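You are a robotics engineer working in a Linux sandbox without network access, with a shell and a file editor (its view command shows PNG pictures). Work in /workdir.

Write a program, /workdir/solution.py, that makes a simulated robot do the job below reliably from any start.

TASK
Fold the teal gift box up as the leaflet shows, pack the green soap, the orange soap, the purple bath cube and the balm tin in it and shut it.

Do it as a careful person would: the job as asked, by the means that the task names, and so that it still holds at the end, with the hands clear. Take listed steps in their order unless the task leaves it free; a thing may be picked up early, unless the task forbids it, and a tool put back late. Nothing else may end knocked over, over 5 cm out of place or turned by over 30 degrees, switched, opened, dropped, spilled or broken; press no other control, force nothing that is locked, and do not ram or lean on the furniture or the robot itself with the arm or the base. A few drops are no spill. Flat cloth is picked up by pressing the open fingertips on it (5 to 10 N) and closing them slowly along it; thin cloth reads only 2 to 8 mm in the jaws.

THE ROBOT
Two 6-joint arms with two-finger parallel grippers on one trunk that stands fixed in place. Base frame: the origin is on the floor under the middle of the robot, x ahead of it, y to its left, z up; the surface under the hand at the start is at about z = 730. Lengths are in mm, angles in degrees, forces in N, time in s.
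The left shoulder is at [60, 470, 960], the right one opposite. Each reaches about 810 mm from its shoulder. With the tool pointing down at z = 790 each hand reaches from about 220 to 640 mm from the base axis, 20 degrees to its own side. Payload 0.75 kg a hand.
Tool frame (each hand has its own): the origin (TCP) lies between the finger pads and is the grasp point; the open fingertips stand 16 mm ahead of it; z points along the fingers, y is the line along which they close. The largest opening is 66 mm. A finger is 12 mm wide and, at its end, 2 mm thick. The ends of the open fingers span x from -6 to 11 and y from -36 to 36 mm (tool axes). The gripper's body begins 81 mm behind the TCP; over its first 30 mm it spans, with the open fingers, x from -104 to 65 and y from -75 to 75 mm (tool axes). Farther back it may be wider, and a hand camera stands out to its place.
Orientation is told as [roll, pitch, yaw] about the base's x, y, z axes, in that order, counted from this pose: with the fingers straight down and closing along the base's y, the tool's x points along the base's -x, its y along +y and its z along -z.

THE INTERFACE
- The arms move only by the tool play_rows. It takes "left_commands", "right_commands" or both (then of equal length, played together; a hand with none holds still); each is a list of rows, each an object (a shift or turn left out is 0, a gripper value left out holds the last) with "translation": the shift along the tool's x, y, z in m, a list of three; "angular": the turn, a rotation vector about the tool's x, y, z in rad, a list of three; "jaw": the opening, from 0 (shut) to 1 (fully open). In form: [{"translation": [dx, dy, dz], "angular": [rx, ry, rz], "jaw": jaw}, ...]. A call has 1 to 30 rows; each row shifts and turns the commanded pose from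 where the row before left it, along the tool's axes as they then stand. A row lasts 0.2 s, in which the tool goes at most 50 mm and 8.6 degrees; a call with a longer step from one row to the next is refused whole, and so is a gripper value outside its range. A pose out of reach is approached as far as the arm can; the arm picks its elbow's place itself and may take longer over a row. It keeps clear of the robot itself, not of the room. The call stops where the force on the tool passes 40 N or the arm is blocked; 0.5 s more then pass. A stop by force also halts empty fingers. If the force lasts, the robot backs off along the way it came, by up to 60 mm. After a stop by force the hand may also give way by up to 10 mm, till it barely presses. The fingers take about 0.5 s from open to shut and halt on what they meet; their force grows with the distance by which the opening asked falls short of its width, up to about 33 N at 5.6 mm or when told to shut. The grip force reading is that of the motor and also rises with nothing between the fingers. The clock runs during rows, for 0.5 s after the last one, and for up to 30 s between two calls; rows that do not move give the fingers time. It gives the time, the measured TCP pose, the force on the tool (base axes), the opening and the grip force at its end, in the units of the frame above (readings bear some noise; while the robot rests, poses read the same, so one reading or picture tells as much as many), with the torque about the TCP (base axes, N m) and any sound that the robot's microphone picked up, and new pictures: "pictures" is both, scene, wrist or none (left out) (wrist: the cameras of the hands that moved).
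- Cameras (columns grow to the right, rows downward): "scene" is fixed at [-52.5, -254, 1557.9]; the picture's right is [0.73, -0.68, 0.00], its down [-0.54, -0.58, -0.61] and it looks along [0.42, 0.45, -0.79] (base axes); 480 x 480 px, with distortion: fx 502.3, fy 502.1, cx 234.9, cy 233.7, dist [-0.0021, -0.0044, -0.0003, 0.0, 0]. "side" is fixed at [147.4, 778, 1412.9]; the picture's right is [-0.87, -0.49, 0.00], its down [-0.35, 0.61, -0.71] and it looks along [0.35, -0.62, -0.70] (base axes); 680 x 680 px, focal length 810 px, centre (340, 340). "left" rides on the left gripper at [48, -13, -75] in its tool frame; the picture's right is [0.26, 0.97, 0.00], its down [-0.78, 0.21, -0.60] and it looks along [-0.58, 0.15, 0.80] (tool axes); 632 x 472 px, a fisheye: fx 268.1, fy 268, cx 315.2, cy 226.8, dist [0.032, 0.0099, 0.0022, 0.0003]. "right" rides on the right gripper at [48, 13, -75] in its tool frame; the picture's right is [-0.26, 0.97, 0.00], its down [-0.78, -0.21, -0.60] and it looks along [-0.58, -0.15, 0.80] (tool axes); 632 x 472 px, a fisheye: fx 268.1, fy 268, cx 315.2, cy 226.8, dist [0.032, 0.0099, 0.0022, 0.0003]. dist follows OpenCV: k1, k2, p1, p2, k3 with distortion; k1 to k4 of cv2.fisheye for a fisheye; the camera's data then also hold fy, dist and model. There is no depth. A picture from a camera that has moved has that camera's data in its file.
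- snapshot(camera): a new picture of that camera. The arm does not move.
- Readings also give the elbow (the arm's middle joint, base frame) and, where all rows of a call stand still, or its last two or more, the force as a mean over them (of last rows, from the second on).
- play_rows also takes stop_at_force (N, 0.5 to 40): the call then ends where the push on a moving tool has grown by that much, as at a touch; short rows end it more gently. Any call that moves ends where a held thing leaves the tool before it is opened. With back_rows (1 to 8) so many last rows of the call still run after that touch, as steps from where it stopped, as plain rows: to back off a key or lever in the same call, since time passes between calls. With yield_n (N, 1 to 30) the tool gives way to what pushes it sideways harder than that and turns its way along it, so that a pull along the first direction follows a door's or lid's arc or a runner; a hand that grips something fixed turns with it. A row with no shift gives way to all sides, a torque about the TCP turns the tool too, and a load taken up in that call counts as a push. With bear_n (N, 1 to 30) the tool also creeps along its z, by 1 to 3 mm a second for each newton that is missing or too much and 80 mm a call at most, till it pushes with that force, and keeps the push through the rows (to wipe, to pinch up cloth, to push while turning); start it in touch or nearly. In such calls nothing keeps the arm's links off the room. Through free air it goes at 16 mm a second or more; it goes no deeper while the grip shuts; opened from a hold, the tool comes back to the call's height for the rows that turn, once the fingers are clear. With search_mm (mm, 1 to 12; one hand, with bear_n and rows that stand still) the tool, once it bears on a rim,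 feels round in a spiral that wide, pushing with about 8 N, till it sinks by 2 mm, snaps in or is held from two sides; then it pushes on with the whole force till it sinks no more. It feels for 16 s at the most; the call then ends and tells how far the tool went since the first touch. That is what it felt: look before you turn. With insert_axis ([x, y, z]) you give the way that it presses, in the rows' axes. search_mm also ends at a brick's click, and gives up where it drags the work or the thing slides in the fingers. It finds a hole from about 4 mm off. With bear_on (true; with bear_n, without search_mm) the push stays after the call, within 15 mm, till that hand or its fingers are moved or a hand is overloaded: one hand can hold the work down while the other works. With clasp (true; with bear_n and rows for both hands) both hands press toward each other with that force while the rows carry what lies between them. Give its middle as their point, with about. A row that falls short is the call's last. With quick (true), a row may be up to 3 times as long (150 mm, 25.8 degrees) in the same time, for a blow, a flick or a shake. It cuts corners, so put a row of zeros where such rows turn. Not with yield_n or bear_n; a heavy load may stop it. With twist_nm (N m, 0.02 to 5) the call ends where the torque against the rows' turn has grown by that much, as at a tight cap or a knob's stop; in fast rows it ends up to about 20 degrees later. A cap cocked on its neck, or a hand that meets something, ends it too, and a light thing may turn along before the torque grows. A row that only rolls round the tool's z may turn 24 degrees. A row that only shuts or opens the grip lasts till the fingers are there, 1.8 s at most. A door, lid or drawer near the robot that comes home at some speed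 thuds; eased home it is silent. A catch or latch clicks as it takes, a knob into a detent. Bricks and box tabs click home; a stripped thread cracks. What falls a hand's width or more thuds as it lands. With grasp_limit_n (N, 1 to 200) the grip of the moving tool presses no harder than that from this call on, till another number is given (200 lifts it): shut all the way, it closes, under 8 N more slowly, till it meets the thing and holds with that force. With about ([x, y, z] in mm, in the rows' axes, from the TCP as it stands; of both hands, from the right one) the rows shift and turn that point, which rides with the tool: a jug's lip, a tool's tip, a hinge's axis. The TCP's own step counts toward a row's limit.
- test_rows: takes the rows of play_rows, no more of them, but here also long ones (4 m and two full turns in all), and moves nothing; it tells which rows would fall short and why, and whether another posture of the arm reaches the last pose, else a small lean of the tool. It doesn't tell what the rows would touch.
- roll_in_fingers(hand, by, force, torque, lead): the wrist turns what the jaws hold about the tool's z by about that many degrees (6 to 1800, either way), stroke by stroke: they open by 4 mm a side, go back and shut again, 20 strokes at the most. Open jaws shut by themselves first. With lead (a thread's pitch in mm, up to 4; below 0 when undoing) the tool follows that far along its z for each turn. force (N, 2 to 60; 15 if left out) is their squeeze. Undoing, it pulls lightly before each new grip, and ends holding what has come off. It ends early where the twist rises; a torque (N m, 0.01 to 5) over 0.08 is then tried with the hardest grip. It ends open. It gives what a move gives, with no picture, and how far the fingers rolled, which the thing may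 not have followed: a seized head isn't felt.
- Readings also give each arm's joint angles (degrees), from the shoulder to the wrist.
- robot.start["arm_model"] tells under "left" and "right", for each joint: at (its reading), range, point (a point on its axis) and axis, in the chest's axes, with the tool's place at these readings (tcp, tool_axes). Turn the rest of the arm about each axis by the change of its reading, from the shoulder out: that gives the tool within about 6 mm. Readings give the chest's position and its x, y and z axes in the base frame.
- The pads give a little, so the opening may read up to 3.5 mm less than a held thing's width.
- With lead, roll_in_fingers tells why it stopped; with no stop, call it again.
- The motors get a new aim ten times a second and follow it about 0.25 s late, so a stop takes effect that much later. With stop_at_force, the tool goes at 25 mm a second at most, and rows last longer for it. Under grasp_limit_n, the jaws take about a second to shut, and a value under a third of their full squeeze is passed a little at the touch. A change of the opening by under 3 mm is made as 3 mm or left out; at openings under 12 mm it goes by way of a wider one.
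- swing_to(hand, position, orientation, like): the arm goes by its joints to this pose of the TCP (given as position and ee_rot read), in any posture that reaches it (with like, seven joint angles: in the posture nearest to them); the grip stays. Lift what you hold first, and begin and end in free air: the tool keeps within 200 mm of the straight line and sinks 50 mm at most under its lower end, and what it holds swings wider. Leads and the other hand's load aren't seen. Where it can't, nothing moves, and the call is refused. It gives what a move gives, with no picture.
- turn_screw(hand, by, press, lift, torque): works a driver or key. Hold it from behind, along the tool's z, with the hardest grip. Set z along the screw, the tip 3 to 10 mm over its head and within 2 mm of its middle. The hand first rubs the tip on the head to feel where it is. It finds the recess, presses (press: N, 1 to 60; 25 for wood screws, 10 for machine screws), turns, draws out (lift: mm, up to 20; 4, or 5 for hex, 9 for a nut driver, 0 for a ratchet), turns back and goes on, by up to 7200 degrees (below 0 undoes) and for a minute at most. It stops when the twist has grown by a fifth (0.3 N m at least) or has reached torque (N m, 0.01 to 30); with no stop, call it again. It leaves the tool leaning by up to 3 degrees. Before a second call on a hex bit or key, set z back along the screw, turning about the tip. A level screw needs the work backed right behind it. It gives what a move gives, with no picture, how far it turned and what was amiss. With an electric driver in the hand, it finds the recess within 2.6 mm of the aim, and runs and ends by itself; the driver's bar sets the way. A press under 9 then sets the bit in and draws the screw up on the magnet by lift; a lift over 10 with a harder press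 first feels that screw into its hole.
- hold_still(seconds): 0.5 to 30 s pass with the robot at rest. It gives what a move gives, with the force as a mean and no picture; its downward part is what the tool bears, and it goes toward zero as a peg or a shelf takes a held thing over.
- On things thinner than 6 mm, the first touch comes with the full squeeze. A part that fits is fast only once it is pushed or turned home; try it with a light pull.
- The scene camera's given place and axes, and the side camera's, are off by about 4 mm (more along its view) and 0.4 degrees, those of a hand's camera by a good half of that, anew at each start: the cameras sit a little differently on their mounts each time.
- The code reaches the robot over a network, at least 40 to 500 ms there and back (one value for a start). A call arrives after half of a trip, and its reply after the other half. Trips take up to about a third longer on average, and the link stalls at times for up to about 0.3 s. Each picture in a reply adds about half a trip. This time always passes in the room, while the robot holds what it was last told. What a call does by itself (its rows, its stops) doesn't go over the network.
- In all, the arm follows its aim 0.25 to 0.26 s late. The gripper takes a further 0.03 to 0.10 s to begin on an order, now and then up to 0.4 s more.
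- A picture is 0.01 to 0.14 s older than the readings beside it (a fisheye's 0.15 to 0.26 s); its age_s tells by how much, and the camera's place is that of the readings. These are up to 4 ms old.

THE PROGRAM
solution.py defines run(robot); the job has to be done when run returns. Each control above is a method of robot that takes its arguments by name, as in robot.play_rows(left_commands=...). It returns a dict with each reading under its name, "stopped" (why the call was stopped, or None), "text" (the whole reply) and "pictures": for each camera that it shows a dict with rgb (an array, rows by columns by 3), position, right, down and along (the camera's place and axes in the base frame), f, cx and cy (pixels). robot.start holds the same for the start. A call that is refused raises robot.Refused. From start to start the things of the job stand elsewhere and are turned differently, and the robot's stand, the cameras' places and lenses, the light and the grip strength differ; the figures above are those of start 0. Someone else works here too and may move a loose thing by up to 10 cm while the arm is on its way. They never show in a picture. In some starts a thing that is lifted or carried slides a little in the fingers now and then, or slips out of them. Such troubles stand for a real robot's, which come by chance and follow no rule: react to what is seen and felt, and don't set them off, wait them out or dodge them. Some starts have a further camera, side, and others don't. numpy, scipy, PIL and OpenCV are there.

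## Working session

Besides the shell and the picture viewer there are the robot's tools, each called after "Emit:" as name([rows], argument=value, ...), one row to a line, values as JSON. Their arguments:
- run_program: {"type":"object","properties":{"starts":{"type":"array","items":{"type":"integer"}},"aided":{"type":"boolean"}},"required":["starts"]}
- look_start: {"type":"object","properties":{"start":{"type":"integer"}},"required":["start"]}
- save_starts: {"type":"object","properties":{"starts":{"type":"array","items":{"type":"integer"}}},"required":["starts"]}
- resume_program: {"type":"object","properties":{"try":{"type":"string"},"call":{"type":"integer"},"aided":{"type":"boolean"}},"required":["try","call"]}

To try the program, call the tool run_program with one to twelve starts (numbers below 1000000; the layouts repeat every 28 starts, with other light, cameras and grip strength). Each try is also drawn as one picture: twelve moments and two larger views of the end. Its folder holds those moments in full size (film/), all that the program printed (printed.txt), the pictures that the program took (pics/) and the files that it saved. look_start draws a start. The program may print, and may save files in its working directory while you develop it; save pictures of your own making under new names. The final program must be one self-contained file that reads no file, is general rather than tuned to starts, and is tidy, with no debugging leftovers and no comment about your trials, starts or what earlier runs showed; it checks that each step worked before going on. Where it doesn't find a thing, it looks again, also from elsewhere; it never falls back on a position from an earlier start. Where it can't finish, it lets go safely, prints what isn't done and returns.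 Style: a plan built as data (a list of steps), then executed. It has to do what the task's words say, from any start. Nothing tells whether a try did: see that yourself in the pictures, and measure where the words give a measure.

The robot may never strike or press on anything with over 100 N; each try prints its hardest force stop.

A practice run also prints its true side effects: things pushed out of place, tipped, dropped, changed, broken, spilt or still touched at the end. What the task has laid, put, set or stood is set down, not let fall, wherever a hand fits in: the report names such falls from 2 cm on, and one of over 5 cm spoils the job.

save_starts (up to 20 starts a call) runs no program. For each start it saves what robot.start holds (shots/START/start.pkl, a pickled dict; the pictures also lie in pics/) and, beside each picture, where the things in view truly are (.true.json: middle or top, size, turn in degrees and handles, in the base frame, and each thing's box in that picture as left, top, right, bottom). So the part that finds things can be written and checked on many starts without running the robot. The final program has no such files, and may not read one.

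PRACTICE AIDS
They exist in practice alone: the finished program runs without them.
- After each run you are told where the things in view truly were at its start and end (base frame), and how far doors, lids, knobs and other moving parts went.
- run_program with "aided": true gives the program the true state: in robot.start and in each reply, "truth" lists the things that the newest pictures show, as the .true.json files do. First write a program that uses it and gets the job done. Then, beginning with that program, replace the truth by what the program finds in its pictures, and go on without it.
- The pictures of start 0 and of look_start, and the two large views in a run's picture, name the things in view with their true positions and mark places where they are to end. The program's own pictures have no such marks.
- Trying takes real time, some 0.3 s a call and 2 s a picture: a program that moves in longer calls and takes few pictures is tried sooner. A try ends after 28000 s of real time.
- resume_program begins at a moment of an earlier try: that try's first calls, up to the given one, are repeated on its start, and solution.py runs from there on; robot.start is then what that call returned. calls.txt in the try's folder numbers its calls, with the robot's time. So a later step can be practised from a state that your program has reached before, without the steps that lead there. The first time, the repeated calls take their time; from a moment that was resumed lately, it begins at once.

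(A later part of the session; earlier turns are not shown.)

View /tmp/m1.png

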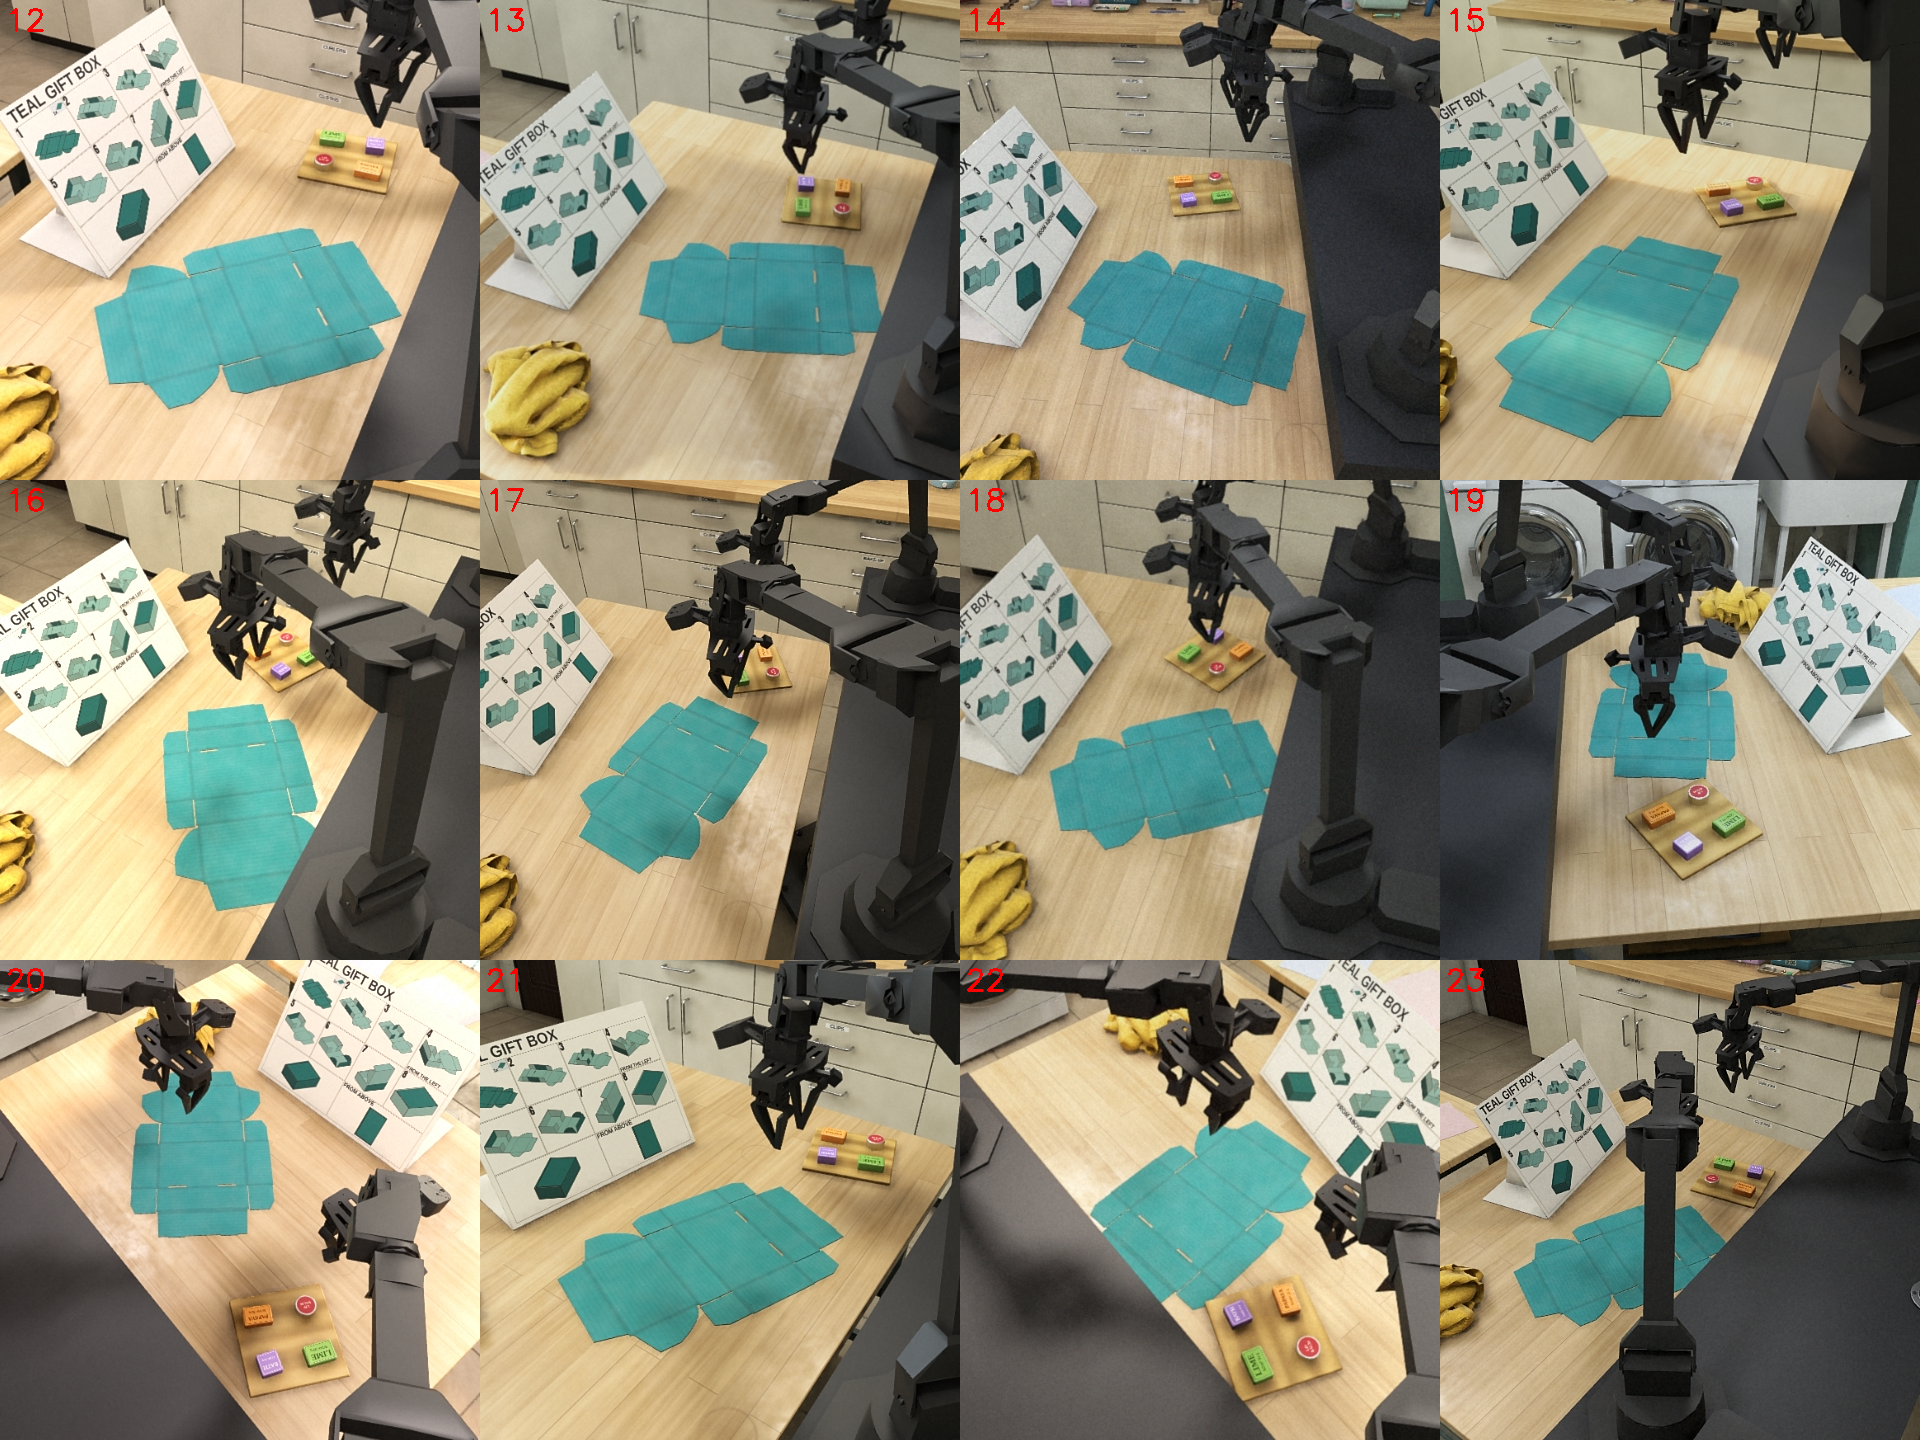

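```bash
cd /workdir; python3 -c "
import cv2,numpy as np
ims=[cv2.resize(cv2.imread(f'shots/{s}/pics/000_side.png'),(272,272),interpolation=cv2.INTER_AREA) for s in range(28)]
for i,im in enumerate(ims): cv2.putText(im,str(i),(5,30),0,1,(0,0,255),2)
cv2.imwrite('/tmp/m0.png',np.vstack([np.hstack(ims[i:i+7]) for i in range(0,28,7)]))
"; grep -l leaflet shots/*/pics/*.true.json | head; python3 - <<'E'
import json,glob
names={}
for f in glob.glob('/workdir/shots/*/pics/*.true.json'):
    for t in json.load(open(f))['things']: names[t['name']]=names.get(t['name'],0)+1
print(names)
E
```

```text
{'teal gift box': 112, 'green soap': 112, 'teal gift box inside': 112, 'orange soap': 112, 'purple bath cube': 112, 'balm tin': 112, 'bamboo soap board': 96, 'teal gift box inner wall': 96, 'teal gift box left front ear': 80, 'teal gift box wall top': 96, 'teal gift box front wall': 108, 'teal gift box left side': 100, 'teal gift box right front ear': 96, 'teal gift box left back ear': 72, 'teal gift box right side': 112, 'teal gift box back wall': 112, 'teal gift box right back ear': 68, 'teal gift box lid': 28, 'teal gift box left lid wing': 20, 'teal gift box right lid wing': 24, 'teal gift box lid flap': 12}
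```

View /tmp/m0.png

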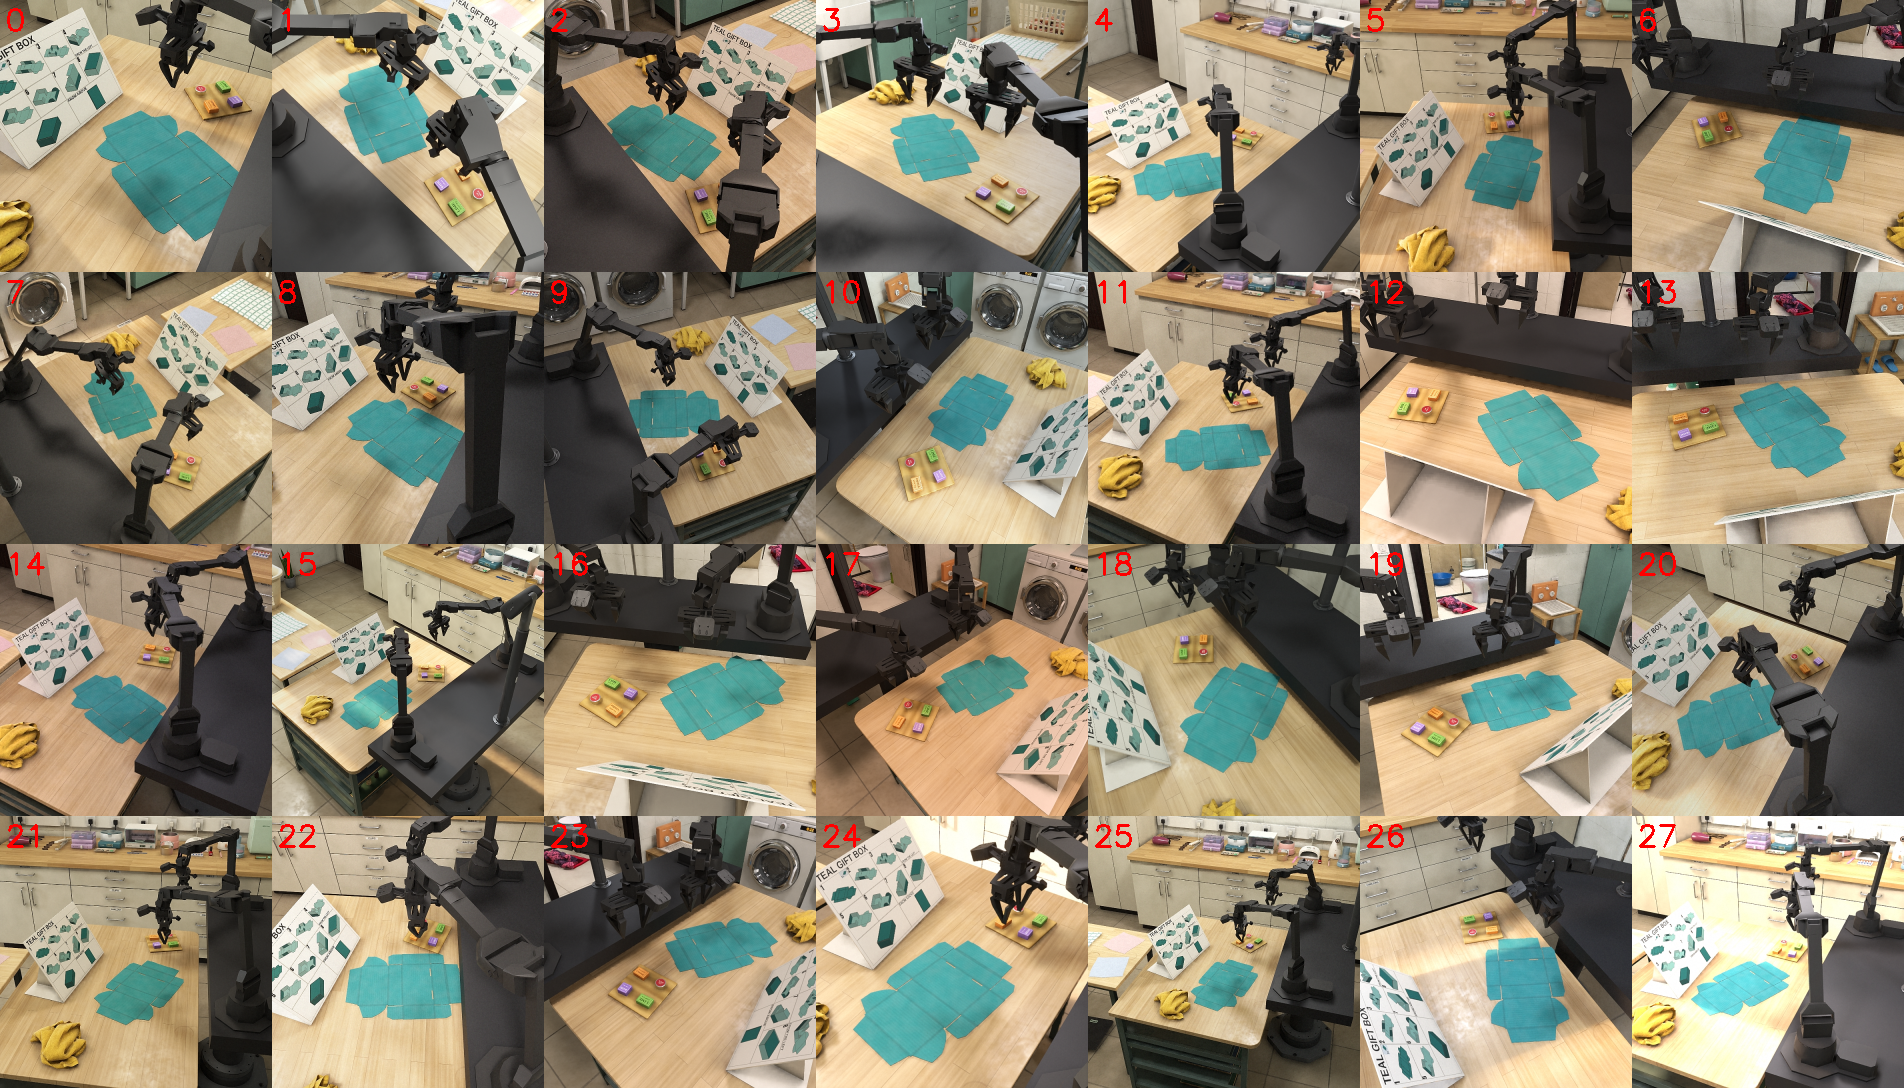

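```bash
cd /workdir; cat > geo.py <<'E'
import json,pickle,glob,os,numpy as np
acc={}
for s in range(28):
    th={}
    for f in glob.glob(f'shots/{s}/pics/*.true.json'):
        for t in json.load(open(f))['things']: th[t['name']]=t
    b=th['teal gift box']
    # refine yaw with pivots
    a=np.radians(b['yaw'])
    R=np.array([[np.cos(a),-np.sin(a),0],[np.sin(a),np.cos(a),0],[0,0,1]])
    c=np.array(b['centre'])
    for n,t in th.items():
        if 'pivot' in t:
            v=np.r_[R.T@(np.array(t['centre'])-c),R.T@(np.array(t['pivot'])-c),R.T@np.array(t['axis']),(R.T@(np.array(t['handles'][0])-c) if 'handles' in t else [0,0,0]),t['shut_open'],t['now']]
            acc.setdefault(n,[]).append(v)
        if 'top' in t: acc.setdefault(n,[]).append(np.r_[R.T@(np.array(t['top'])-c),t['size']])
np.set_printoptions(precision=1,suppress=True,linewidth=200)
for n,v in acc.items():
    v=np.array(v); print(f'{n[14:]:18s}',len(v),v.mean(0))
E
python3 geo.py
```

```text
inside             28 [  0.    1.2   1.  156.   86. ]
back wall          28 [ 0.  86.8  0.   0.  59.6  0.   1.   0.   0.   0.   0.   0.  90.   0.   0. ]
right back ear     17 [117.7  86.1   0.  118.5  57.3   0.    1.    0.    0.  113.7 108.2   0.   90.    0.    0. ]
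lid                7 [  0.4 169.7   0.    0.3 113.5   0.    1.   -0.    0.    0.    0.    0.   90.    0.    0. ]
right side         28 [118.1   0.1   0.   91.    0.    0.    0.   -1.    0.    0.    0.    0.   90.    0.   -0. ]
right lid wing     6 [107.4 173.    0.   87.6 170.1   0.   -0.   -1.    0.  126.6 186.6   0.   90.    0.    0. ]
left back ear      18 [-117.7   86.1    0.  -118.5   57.2    0.     1.     0.     0.  -106.8  108.2    0.    90.     0.     0. ]
front wall         27 [  0.2 -86.6   0.    0.  -59.6   0.   -1.   -0.    0.    0.    0.    0.   90.    0.    0. ]
lid flap           3 [  0.7 248.5   0.    0.5 225.2   0.    1.   -0.    0.    0.9 264.3   0.   90.    0.    0. ]
left lid wing      5 [-107.2  173.1    0.   -86.9  170.5    0.     0.     1.     0.  -126.1  187.1    0.    90.     0.     0. ]
wall top           24 [   0.2 -116.     0.     0.1 -113.5    0.    -1.    -0.     0.     0.     0.     0.    90.     0.     0. ]
inner wall         24 [   0.2 -145.     0.     0.  -118.4    0.    -1.    -0.     0.     0.2 -163.7    0.    90.     0.     0. ]
right front ear    24 [ 117.9  -86.4    0.   118.5  -57.1    0.    -1.    -0.     0.   113.7 -109.     0.    90.     0.    -0. ]
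left front ear     20 [-117.7  -86.5    0.  -118.4  -57.3    0.    -1.    -0.     0.  -106.6 -109.1    0.    90.     0.     0. ]
left side          25 [-118.1    0.1    0.   -91.     0.1    0.    -0.     1.     0.     0.     0.     0.    90.     0.     0. ]
```

```bash
mkdir -p /workdir/dev; cd /workdir; cat > dev/base.py <<'E'
import numpy as np, cv2, time, pickle
from scipy.spatial.transform import Rotation as Rot
np.set_printoptions(precision=1,suppress=True,linewidth=200)
R0=np.diag([-1.,1.,-1.])
def rpy(r): return Rot.from_euler('xyz',r,degrees=True).as_matrix()@R0
def torpy(R): return Rot.from_matrix(R@R0).as_euler('xyz',degrees=True)
class Rig:
    def __init__(s,robot):
        s.r=robot; s.last=robot.start
        s.cmd={h:(np.array(s.last[h+'_position'],float),rpy(s.last[h+'_ee_rot'])) for h in('left','right')}
    def rows(s,h,p,R,n,jaw):
        p0,Ra=s.cmd[h]; out=[]
        rv=Rot.from_matrix(Ra.T@R).as_rotvec()/n; Rc=Ra.copy(); d=(p-p0)/n
        for i in range(n):
            row={'translation':list(Rc.T@d/1000),'angular':list(rv)}
            if jaw is not None: row['jaw']=jaw
            out.append(row); Rc=Rc@Rot.from_rotvec(rv).as_matrix()
        return out
    def go(s,h,p,R=None,jaw=None,step=30,hold=0,**kw):
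        p=np.array(p,float); p0,Ra=s.cmd[h]
        if R is None: R=Ra
        n=max(1,int(np.ceil(np.linalg.norm(p-p0)/step)),int(np.ceil(np.degrees(Rot.from_matrix(Ra.T@R).magnitude())/7)))
        rows=s.rows(h,p,R,n,jaw)+[{}]*hold
        for i in range(0,len(rows),30):
            k=dict(kw)
            if i+30<len(rows): k.pop('pictures',None)
            s.last=s.r.play_rows(**{h+'_commands':rows[i:i+30]},**k)
        s.cmd[h]=(p,R)
        l=s.last
        print(h,'cmd',p,torpy(R),'got',np.array(l[h+'_position'])-p,np.array(l[h+'_ee_rot']),'F',np.array(l[h+'_contact_force']),'w',l[h+'_width'],l['stopped'],'t',l['time'])
        return l
E
cat > /tmp/e1.py <<'E'
def run(robot):
    g=Rig(robot)
    print([m for m in dir(robot) if not m.startswith('_')])
    l=g.go('left',[450,330,960],rpy([0,-25,0]),pictures='both')
    print(l['text']); print(l.keys())
    g.go('left',[560,330,900],rpy([0,-25,0]),pictures='wrist')
    g.go('left',[560,200,900],rpy([0,-25,0]),pictures='wrist')
    g.go('left',[540,260,860],rpy([0,-25,-15]),pictures='wrist')
    g.go('left',[400,220,900],rpy([0,30,0]),pictures='wrist')
    g.go('left',[400,220,900],rpy([0,30,0]),jaw=0,hold=4,pictures='both')
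    l=robot.snapshot(camera='side'); print(l['text'])
    g.go('left',[400,220,900],rpy([0,0,0]),jaw=0.5,hold=4,pictures='wrist')
    for i in range(3): g.go('left',[400,220,900],rpy([0,0,0]))
E
cat dev/base.py /tmp/e1.py > solution.py
```

```text
(no output)
```

Emit:
run_program(starts=[0], aided=true)

```text
start 0: the program ran to its end; ended at 17 s after 11 calls; force stops 0; side effects: none; picture: runs/003_start0/film.png
truly, at the start (base frame, mm): teal gift box middle [323.0, 251.0, 731.0], turned -116.0 degrees; green soap middle [340.0, -167.0, 747.0], turned 139.0 degrees; teal gift box inside top [324.0, 251.0, 732.0], turned -116.0 degrees; orange soap middle [339.0, -47.0, 747.0], turned 132.0 degrees; purple bath cube middle [279.0, -106.0, 747.0], turned 141.0 degrees; balm tin middle [399.0, -108.0, 747.0], turned 135.0 degrees; teal gift box back wall middle [401.0, 213.0, 731.0], turned to -0.0 degrees (shut 90.0, open 0.0); teal gift box right back ear middle [348.0, 108.0, 731.0], turned to 0.0 degrees (shut 90.0, open 0.0); teal gift box lid middle [475.0, 176.0, 731.0], turned to -0.0 degrees (shut 90.0, open 0.0); teal gift box right side middle [271.0, 146.0, 731.0], turned to -0.0 degrees (shut 90.0, open 0.0); teal gift box right lid wing middle [430.0, 78.0, 731.0], turned to 0.0 degrees (shut 90.0, open 0.0); bamboo soap board middle [339.0, -107.0, 734.0], turned 135.0 degrees; teal gift box left back ear middle [453.0, 318.0, 731.0], turned to 0.0 degrees (shut 90.0, open 0.0); teal gift box front wall middle [246.0, 290.0, 731.0], turned to -0.0 degrees (shut 90.0, open 0.0); teal gift box lid flap middle [546.0, 141.0, 731.0], turned to -0.0 degrees (shut 90.0, open 0.0); teal gift box left lid wing middle [526.0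, 271.0, 731.0], turned to 0.0 degrees (shut 90.0, open 0.0)
truly, at the end (base frame, mm): teal gift box middle [323.0, 251.0, 731.0], turned -116.0 degrees; green soap middle [340.0, -167.0, 747.0], turned 139.0 degrees; teal gift box inside top [324.0, 251.0, 732.0], turned -116.0 degrees; orange soap middle [339.0, -47.0, 747.0], turned 132.0 degrees; purple bath cube middle [279.0, -106.0, 747.0], turned 141.0 degrees; balm tin middle [399.0, -108.0, 747.0], turned 135.0 degrees; teal gift box back wall middle [401.0, 213.0, 731.0], turned to -0.0 degrees (shut 90.0, open 0.0); teal gift box lid middle [475.0, 176.0, 731.0], turned to -0.0 degrees (shut 90.0, open 0.0); teal gift box left back ear middle [453.0, 318.0, 731.0], turned to 0.0 degrees (shut 90.0, open 0.0); teal gift box right back ear middle [348.0, 108.0, 731.0], turned to 0.0 degrees (shut 90.0, open 0.0); teal gift box left lid wing middle [526.0, 271.0, 731.0], turned to 0.0 degrees (shut 90.0, open 0.0); teal gift box right lid wing middle [430.0, 78.0, 731.0], turned to 0.0 degrees (shut 90.0, open 0.0); teal gift box left side middle [376.0, 357.0, 731.0], turned to -0.0 degrees (shut 90.0, open 0.0); teal gift box right side middle [271.0, 146.0, 731.0], turned to -0.0 degrees (shut 90.0, open 0.0); teal gift box lid flap middle [546.0, 141.0, 731.0], turned to -0.0 degrees (shut 90.0, open 0.0); teal gift box front wall middle [246.0, 290.0, 731.0], turned to -0.0 degrees (shut 90.0, open 0.0)
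truly, parts that move: teal gift box back wall turns from 90 (shut) to 0 (open) degrees: -0 at the start, -0 to -0 on the way, -0 at the end; teal gift box right back ear turns from 90 (shut) to 0 (open) degrees: 0 at the start, 0 to 0 on the way, 0 at the end; teal gift box lid turns from 90 (shut) to 0 (open) degrees: -0 at the start, -0 to -0 on the way, -0 at the end; teal gift box right side turns from 90 (shut) to 0 (open) degrees: -0 at the start, -0 to -0 on the way, -0 at the end; teal gift box right lid wing turns from 90 (shut) to 0 (open) degrees: 0 at the start, 0 to 0 on the way, 0 at the end; teal gift box left back ear turns from 90 (shut) to 0 (open) degrees: 0 at the start, 0 to 0 on the way, 0 at the end; teal gift box front wall turns from 90 (shut) to 0 (open) degrees: -0 at the start, -0 to -0 on the way, -0 at the end; teal gift box lid flap turns from 90 (shut) to 0 (open) degrees: -0 at the start, -0 to -0 on the way, -0 at the end
['Refused', 'start']
left cmd [450. 330. 960.] [  0. -25.   0.] got [ 0.5 -2.3 -7.4] [ -0.2 -23.6  -0.1] F [10.8 -5.1 -0.6] w 66.0 None t 1.9
time: 1.9
left_position: [450.5, 327.7, 952.6]
left_ee_rot: [-0.2, -23.6, -0.1]
left_contact_force: [10.8, -5.1, -0.6]
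left_torque: [0.06, 0.24, 0.1]
left_width: 66.0
left_grip_force: 0.0
left_joint angles: [24.5, 1.5, 0.0, 112.7, -13.3, 44.9, 32.1]
left_elbow: [121.0, 442.0, 1257.9]
right_position: [320.6, -150.7, 1034.4]
right_ee_rot: [-0.4, 0.4, 0.1]
right_contact_force: [-1.1, -1.3, -1.0]
right_torque: [0.24, -0.16, 0.04]
right_width: 66.0
right_grip_force: 0.1
right_joint angles: [50.8, 10.7, 0.0, 81.1, 0.0, 88.8, 50.7]
right_elbow: [131.8, -381.1, 1243.9]
left joints allow a turn about the tool's z of: [200.0, -140.0]
chest position: [-0.0, 0.1, 960.0]
chest axes: [[1.0, 0.0, 0.0], [0.0, 1.0, 0.0], [0.0, 0.0, 1.0]]
dict_keys(['stopped', 'text', 'time', 'left_position', 'left_ee_rot', 'left_contact_force', 'left_torque', 'left_width', 'left_grip_force', 'left_joint angles', 'left_elbow', 'right_position', 'right_ee_rot', 'right_contact_force', 'right_torque', 'right_width', 'right_grip_force', 'right_joint angles', 'right_elbow', "left joints allow a turn about the tool's z of", 'chest position', 'chest axes', 'truth', 'pictures'])
left cmd [560. 330. 900.] [  0. -25.   0.] got [-3.  -2.3  3.2] [ -0.4 -24.7   0. ] F [-10.7   2.6   0.6] w 66.0 None t 3.7
left cmd [560. 200. 900.] [  0. -25.   0.] got [-0.9  2.   4.4] [ -0.5 -24.9   0.1] F [-10.3   7.9  -1.3] w 66.0 None t 5.4
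left cmd [540. 260. 860.] [  0. -25. -15.] got [ -3.   -1.  -12.6] [  0.3 -23.3 -15. ] F [11.5 -6.  -4.2] w 66.0 None t 6.8
left cmd [400. 220. 900.] [ 0. 30.  0.] got [0.3 2.3 3.5] [-0.5 29.4 -0.5] F [-12.3   8.4  -0.6] w 66.0 None t 9.4
left cmd [400. 220. 900.] [ 0. 30.  0.] got [0.3 1.4 3.8] [-0.4 29.7 -0.4] F [-2.   1.1  2.1] w 0.0 None t 11.7
taken
left cmd [400. 220. 900.] [0. 0. 0.] got [ 0.2  0.  -8.5] [ 0.4  1.2 -0.1] F [11.2 -7.  -1.3] w 33.0 None t 14.5
left cmd [400. 220. 900.] [0. 0. 0.] got [ 0.1  0.1 -8.4] [ 0.4  1.2 -0.1] F [11.4 -6.6 -1.9] w 33.0 None t 15.3
left cmd [400. 220. 900.] [0. 0. 0.] got [ 0.   0.1 -8.4] [ 0.4  1.2 -0.1] F [ 9.  -5.8 -2.1] w 33.0 None t 16.2
left cmd [400. 220. 900.] [0. 0. 0.] got [-0.2  0.1 -8.3] [ 0.4  1.2 -0.1] F [ 9.5 -7.  -1. ] w 33.0 None t 17.0
```

```bash
cd /workdir; ls -R runs/003_start0 | head -70; cat runs/003_start0/calls.txt | cut -c1-300
```

```text
runs/003_start0:
calls.txt
film
film.png
pics
printed.txt
solution.py

runs/003_start0/film:
00_0s.png
01_0s.png
02_2s.png
03_2s.png
04_9s.png
05_9s.png
06_12s.png
07_12s.png
08_17s.png
09_17s.png
10_17s.png
11_17s.png

runs/003_start0/pics:
000_left.json
000_left.png
000_right.json
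000_right.png
000_scene.json
000_scene.png
000_side.json
000_side.png
001_left.json
001_left.png
001_scene.json
001_scene.png
002_left.json
002_left.png
003_left.json
003_left.png
004_left.json
004_left.png
005_left.json
005_left.png
007_left.json
007_left.png
007_scene.json
007_scene.png
008_side.json
008_side.png
009_left.json
009_left.png
1 1.9 s play_rows
2 3.7 s play_rows
3 5.4 s play_rows
4 6.8 s play_rows
5 9.4 s play_rows
6 11.7 s play_rows
7 11.9 s snapshot
8 14.5 s play_rows
9 15.3 s play_rows
10 16.2 s play_rows
11 17.0 s play_rows
```

```bash
cd /workdir; python3 -c "
import cv2,numpy as np
d='runs/003_start0/pics/'
ims=[cv2.imread(d+f'00{i}_left.png')[::-1,::-1] for i in (2,3,4,5,7,9)]
cv2.imwrite('/tmp/m0.png',np.vstack([np.hstack(ims[:3]),np.hstack(ims[3:])]))
"
```

```text
(no output)
```

View /tmp/m0.png

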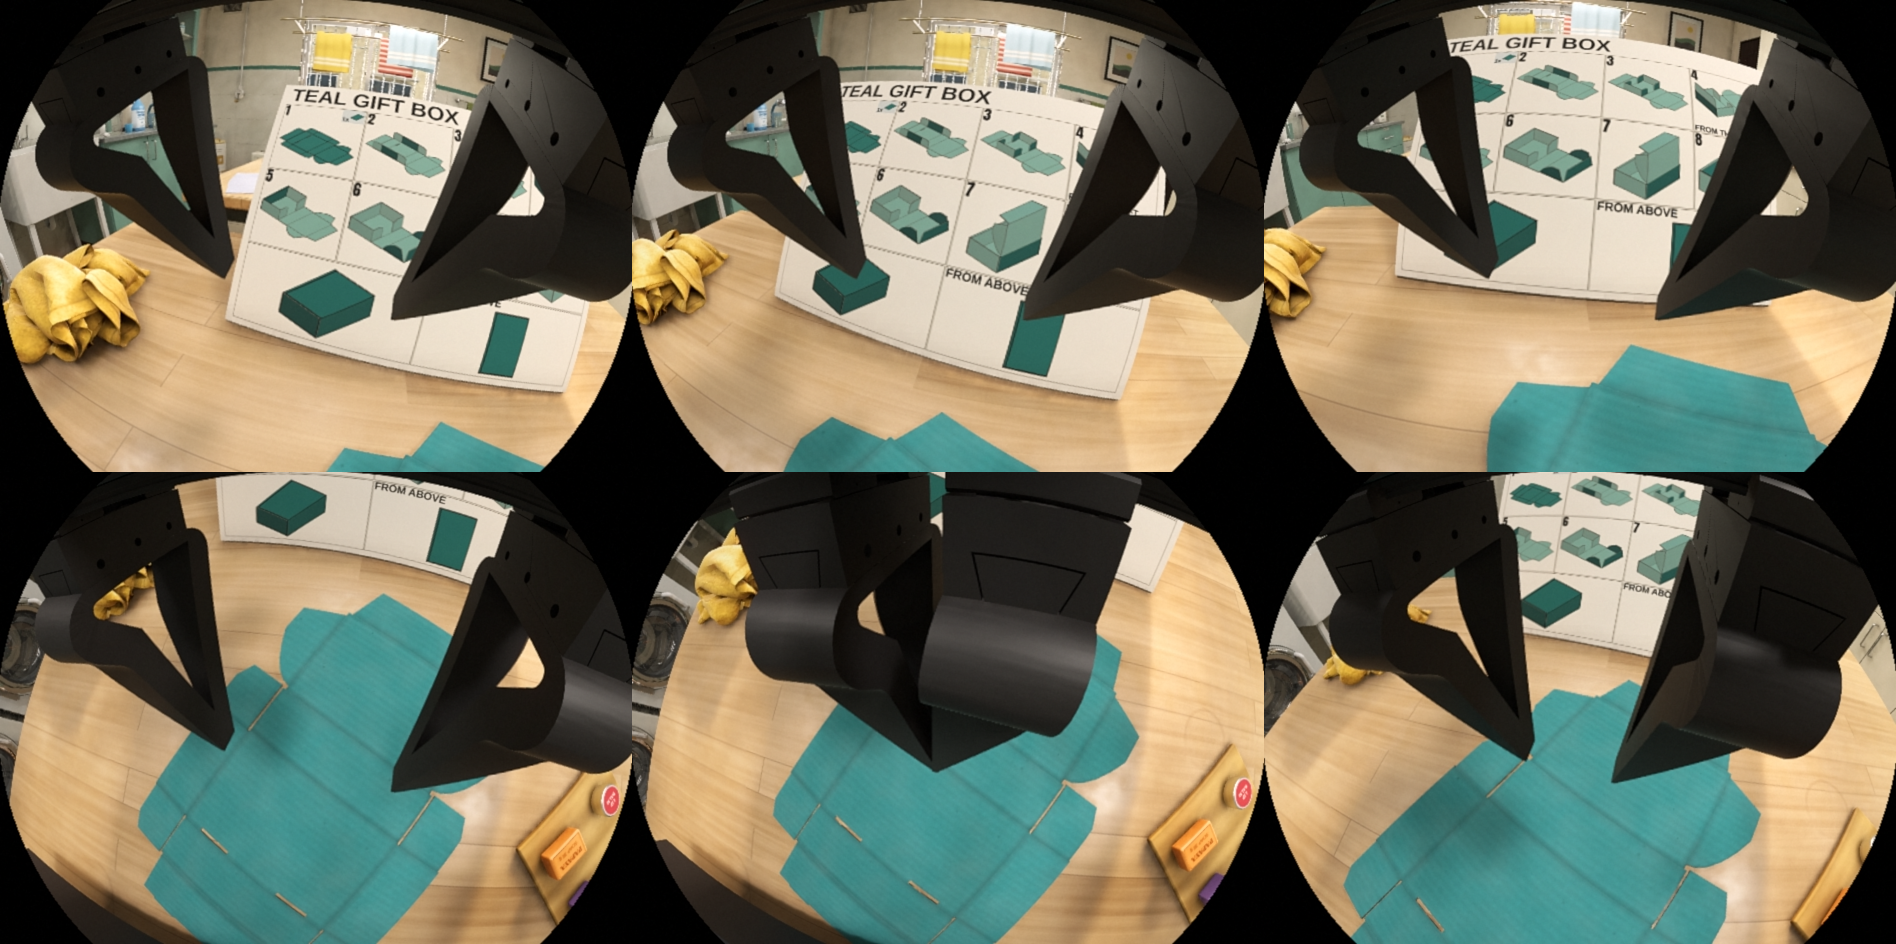

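View /workdir/runs/003_start0/film.png

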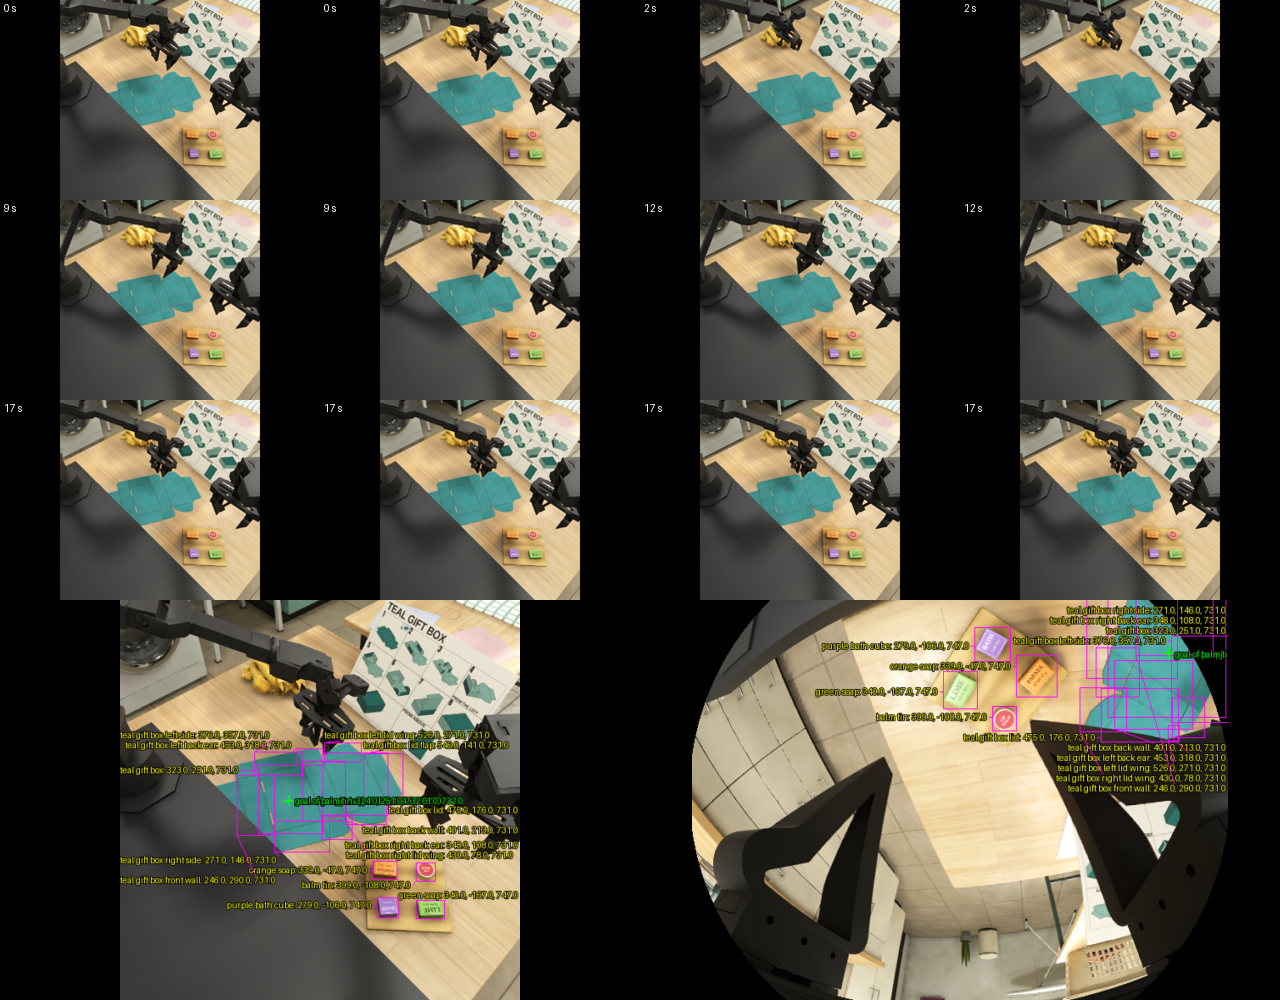

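```bash
cd /workdir; python3 -c "
import cv2,numpy as np
d='runs/003_start0/pics/'
a=cv2.imread(d+'004_left.png')[::-1,::-1][30:210,190:500]
b=cv2.imread(d+'002_left.png')[::-1,::-1][95:275,235:545]
c=cv2.imread('shots/24/pics/000_side.png')[20:400,0:340]
e=cv2.imread('shots/0/pics/000_side.png')[20:400,0:340]
f=lambda x,k:cv2.resize(x,None,fx=k,fy=k,interpolation=cv2.INTER_LANCZOS4)
top=np.hstack([f(a,3),f(b,3)]); bot=np.hstack([f(c,2.735),f(e,2.735)])
cv2.imwrite('/tmp/m0.png',np.vstack([top,bot[:,:top.shape[1]]]))
"
```

```text
(no output)
```

View /tmp/m0.png

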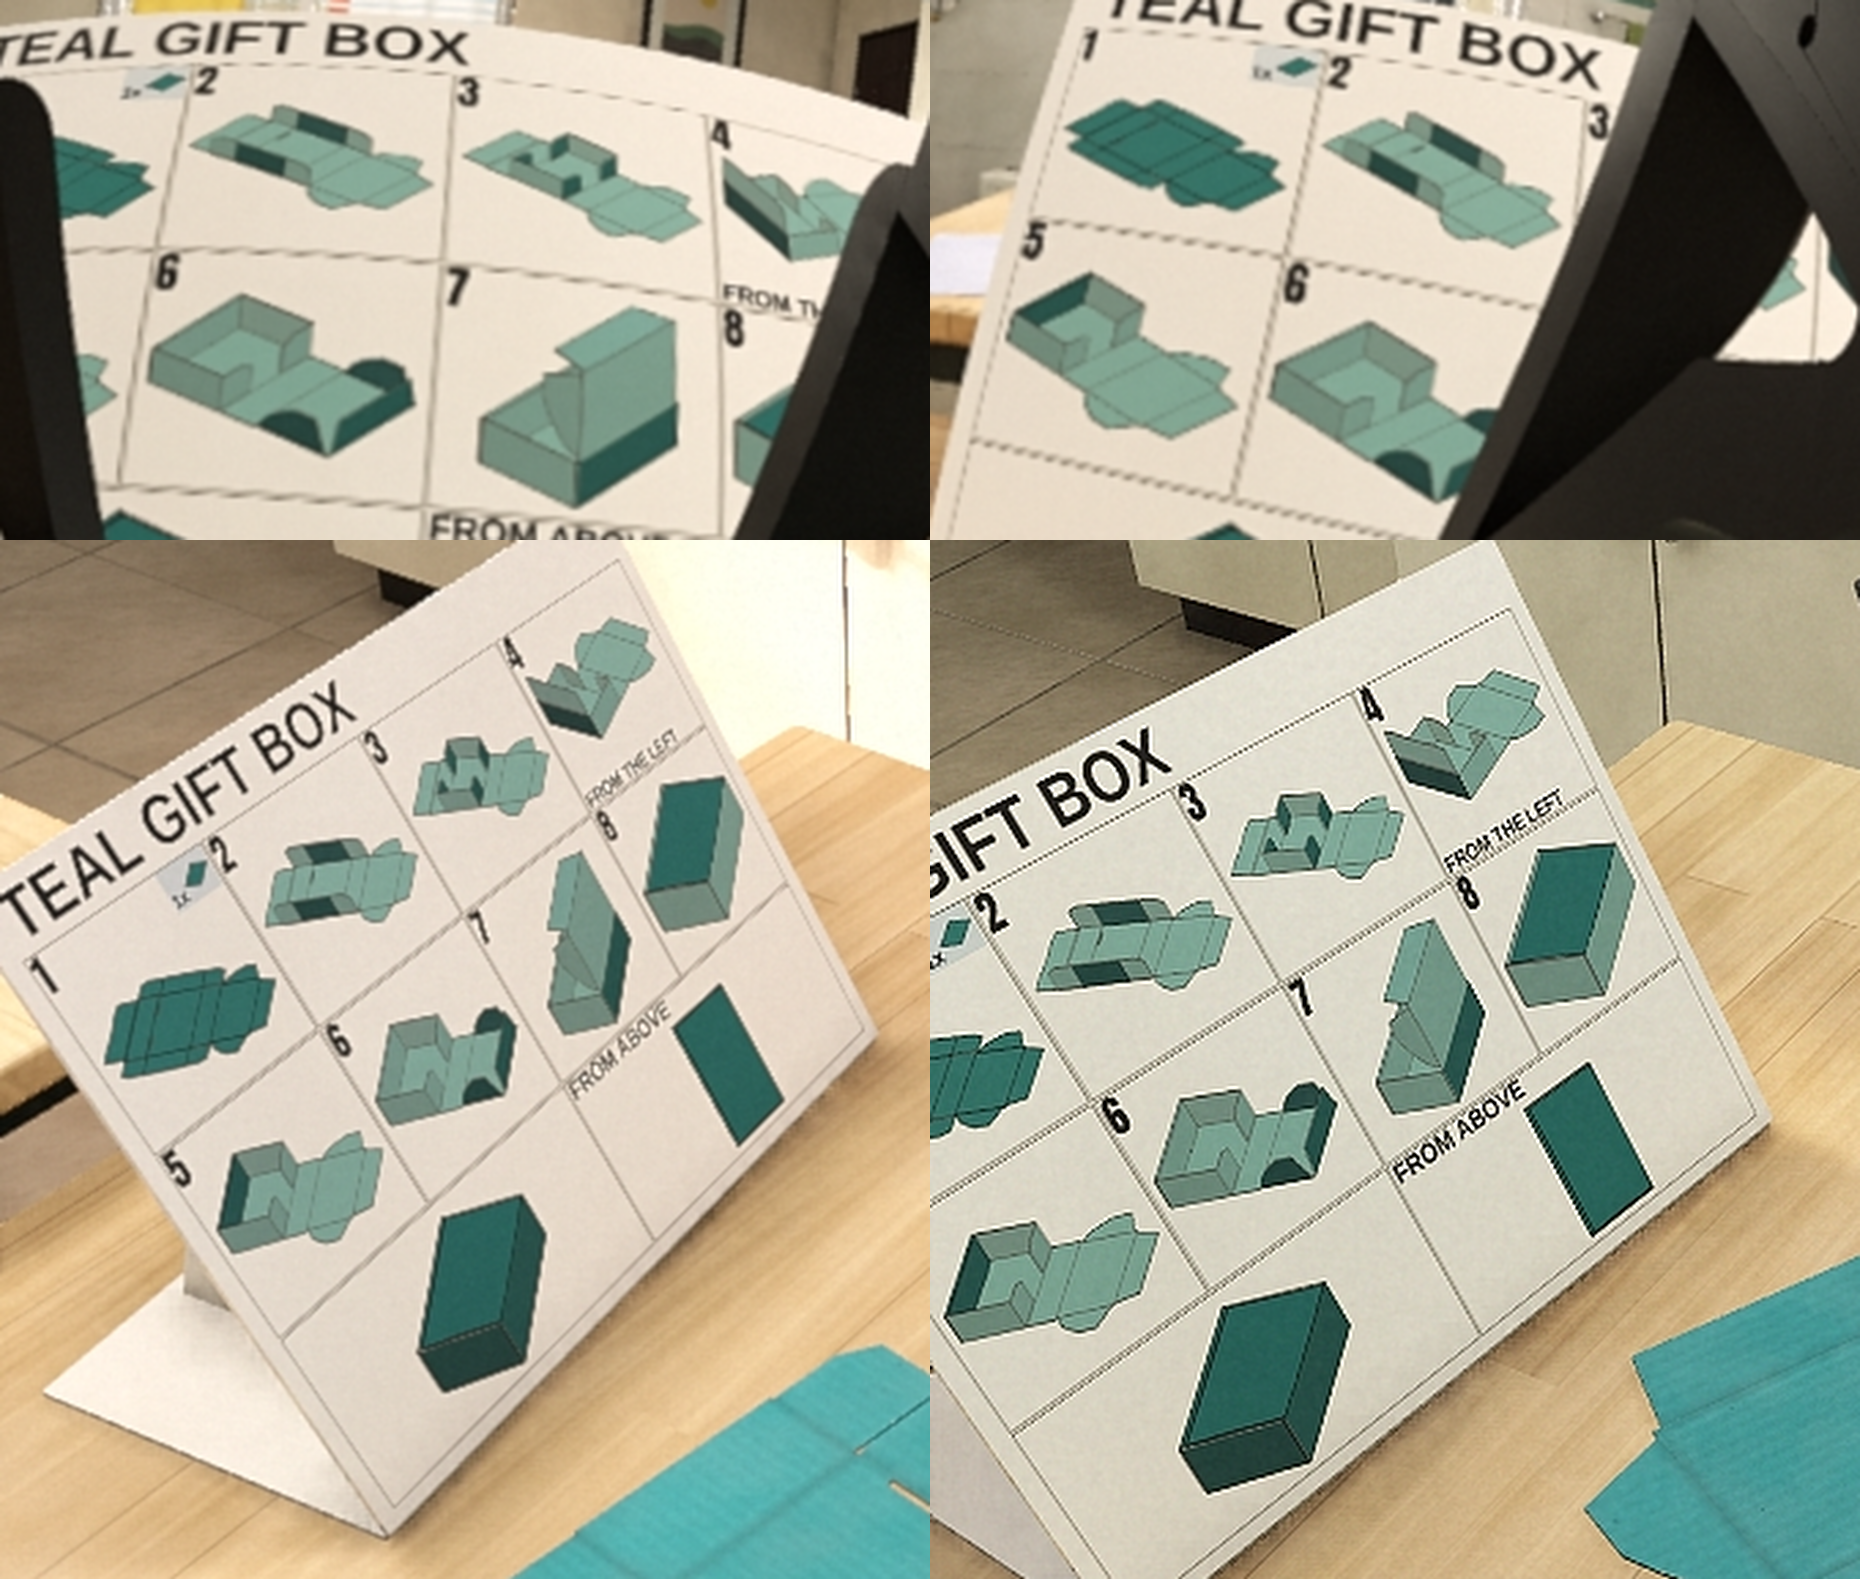

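```bash
cd /workdir; cat > dev/cam.py <<'E'
import numpy as np, cv2, json, glob, pickle
def project(c,P):
    P=np.asarray(P,float)
    A=np.array([c['right'],c['down'],c['along']],float)
    q=(P-np.asarray(c['position'],float))@A.T
    x,y,z=q[...,0],q[...,1],q[...,2]
    d=c.get('dist'); fy=c.get('fy',c['f'])
    if c.get('model')=='fisheye':
        r=np.hypot(x,y)+1e-9; t=np.arctan2(r,z); t2=t*t
        k=t*(1+t2*(d[0]+t2*(d[1]+t2*(d[2]+t2*d[3]))))/r
        u,v=x*k,y*k
    else:
        u,v=x/z,y/z
        if d is not None:
            r2=u*u+v*v; k=1+r2*(d[0]+r2*(d[1]+r2*d[4]))
            u,v=u*k+2*d[2]*u*v+d[3]*(r2+2*u*u), v*k+d[2]*(r2+2*v*v)+2*d[3]*u*v
    return np.stack([c['f']*u+c['cx'],fy*v+c['cy']],-1)
def truth(s):
    th={}
    for f in glob.glob(f'/workdir/shots/{s}/pics/*.true.json'):
        for t in json.load(open(f))['things']: th[t['name']]=t
    return th
def start(s): return pickle.load(open(f'/workdir/shots/{s}/start.pkl','rb'))
E
cat > /tmp/rect.py <<'E'
import sys; sys.path.insert(0,'/workdir/dev')
from cam import *
K=3
X,Y=np.meshgrid(np.arange(-160,160,1/K),np.arange(290,-190,-1/K))
out=[];ref=None
for s,cn in [(24,'side'),(22,'side'),(12,'side'),(13,'side'),(16,'side'),(18,'side'),(26,'side'),(10,'side'),(19,'side'),(21,'scene'),(12,'scene'),(10,'scene'),(7,'scene'),(2,'scene'),(15,'scene'),(5,'scene'),(11,'scene'),(3,'side'),(5,'side'),(17,'side'),(23,'side'),(4,'scene'),(3,'scene'),(1,'scene')]:
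    b=truth(s)['teal gift box']; a=np.radians(b['yaw']); c=start(s)['pictures'][cn]
    P=np.stack([b['centre'][0]+X*np.cos(a)-Y*np.sin(a),b['centre'][1]+X*np.sin(a)+Y*np.cos(a),731.5+0*X],-1)
    uv=project(c,P).astype(np.float32)
    im=cv2.remap(c['rgb'],uv[...,0],uv[...,1],cv2.INTER_CUBIC).astype(np.float32)
    g=np.clip(((im[...,1]-im[...,0])/(im[...,1]+im[...,0]+1)+0.1)/0.5,0,1).astype(np.float32)
    if ref is None: ref=g
    W=np.eye(2,3,dtype=np.float32)
    for sg in (8,2):
        _,W=cv2.findTransformECC(cv2.GaussianBlur(ref,(0,0),sg),cv2.GaussianBlur(g,(0,0),sg),W,cv2.MOTION_EUCLIDEAN,(3,60,1e-5))
    print(s,cn,np.round(W[:,2]/K,1),round(np.degrees(W[1,0]),2))
    out.append(cv2.warpAffine(im,W,im.shape[1::-1],flags=cv2.INTER_LINEAR|cv2.WARP_INVERSE_MAP))
m=np.mean(out,0)
np.save('/tmp/mean.npy',m)
m=np.clip(m*1.2,0,255).astype(np.uint8)[...,::-1].copy()
for x in range(-150,151,50): cv2.line(m,((x+160)*K,0),((x+160)*K,15),(0,0,255)); cv2.putText(m,str(x),((x+160)*K,28),0,.5,(0,0,255))
for y in range(-150,290,50): cv2.line(m,(0,(290-y)*K),(15,(290-y)*K),(0,0,255)); cv2.putText(m,str(y),(16,(290-y)*K),0,.5,(0,0,255))
cv2.imwrite('/tmp/m0.png',m)
E
python3 /tmp/rect.py
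```

```text
24 side [ 0. -0.] 0.0
22 side [-6.6 -1. ] 0.04
12 side [6.7 0.7] 0.35
13 side [ 3.  -1.5] -0.19
16 side [-6.2 -2.8] -0.1
18 side [-1.8 -2.9] -0.18
26 side [ 4.1 -6.6] 0.31
10 side [-1.3 -8. ] 0.15
19 side [-2.4  1.7] -0.52
21 scene [ 2.8 -8. ] 0.16
12 scene [ 4.6 -2.1] 0.19
10 scene [ 5.2 -3.2] -0.03
7 scene [ 0.7 -0.6] -0.59
2 scene [ 1.4 -5. ] -0.19
15 scene [-2.7 -6.4] -0.21
5 scene [-9.9  1.7] -0.12
11 scene [ 2.8 -1. ] 0.75
3 side [  0.3 -15.8] 0.41
5 side [ -4.8 -10.1] 0.02
17 side [4.5 3.1] 0.26
23 side [-0.2  1.8] 0.33
4 scene [-0.1  2. ] -0.07
3 scene [ 0.7 -9.6] 0.31
1 scene [2.3 1.4] -0.43
```

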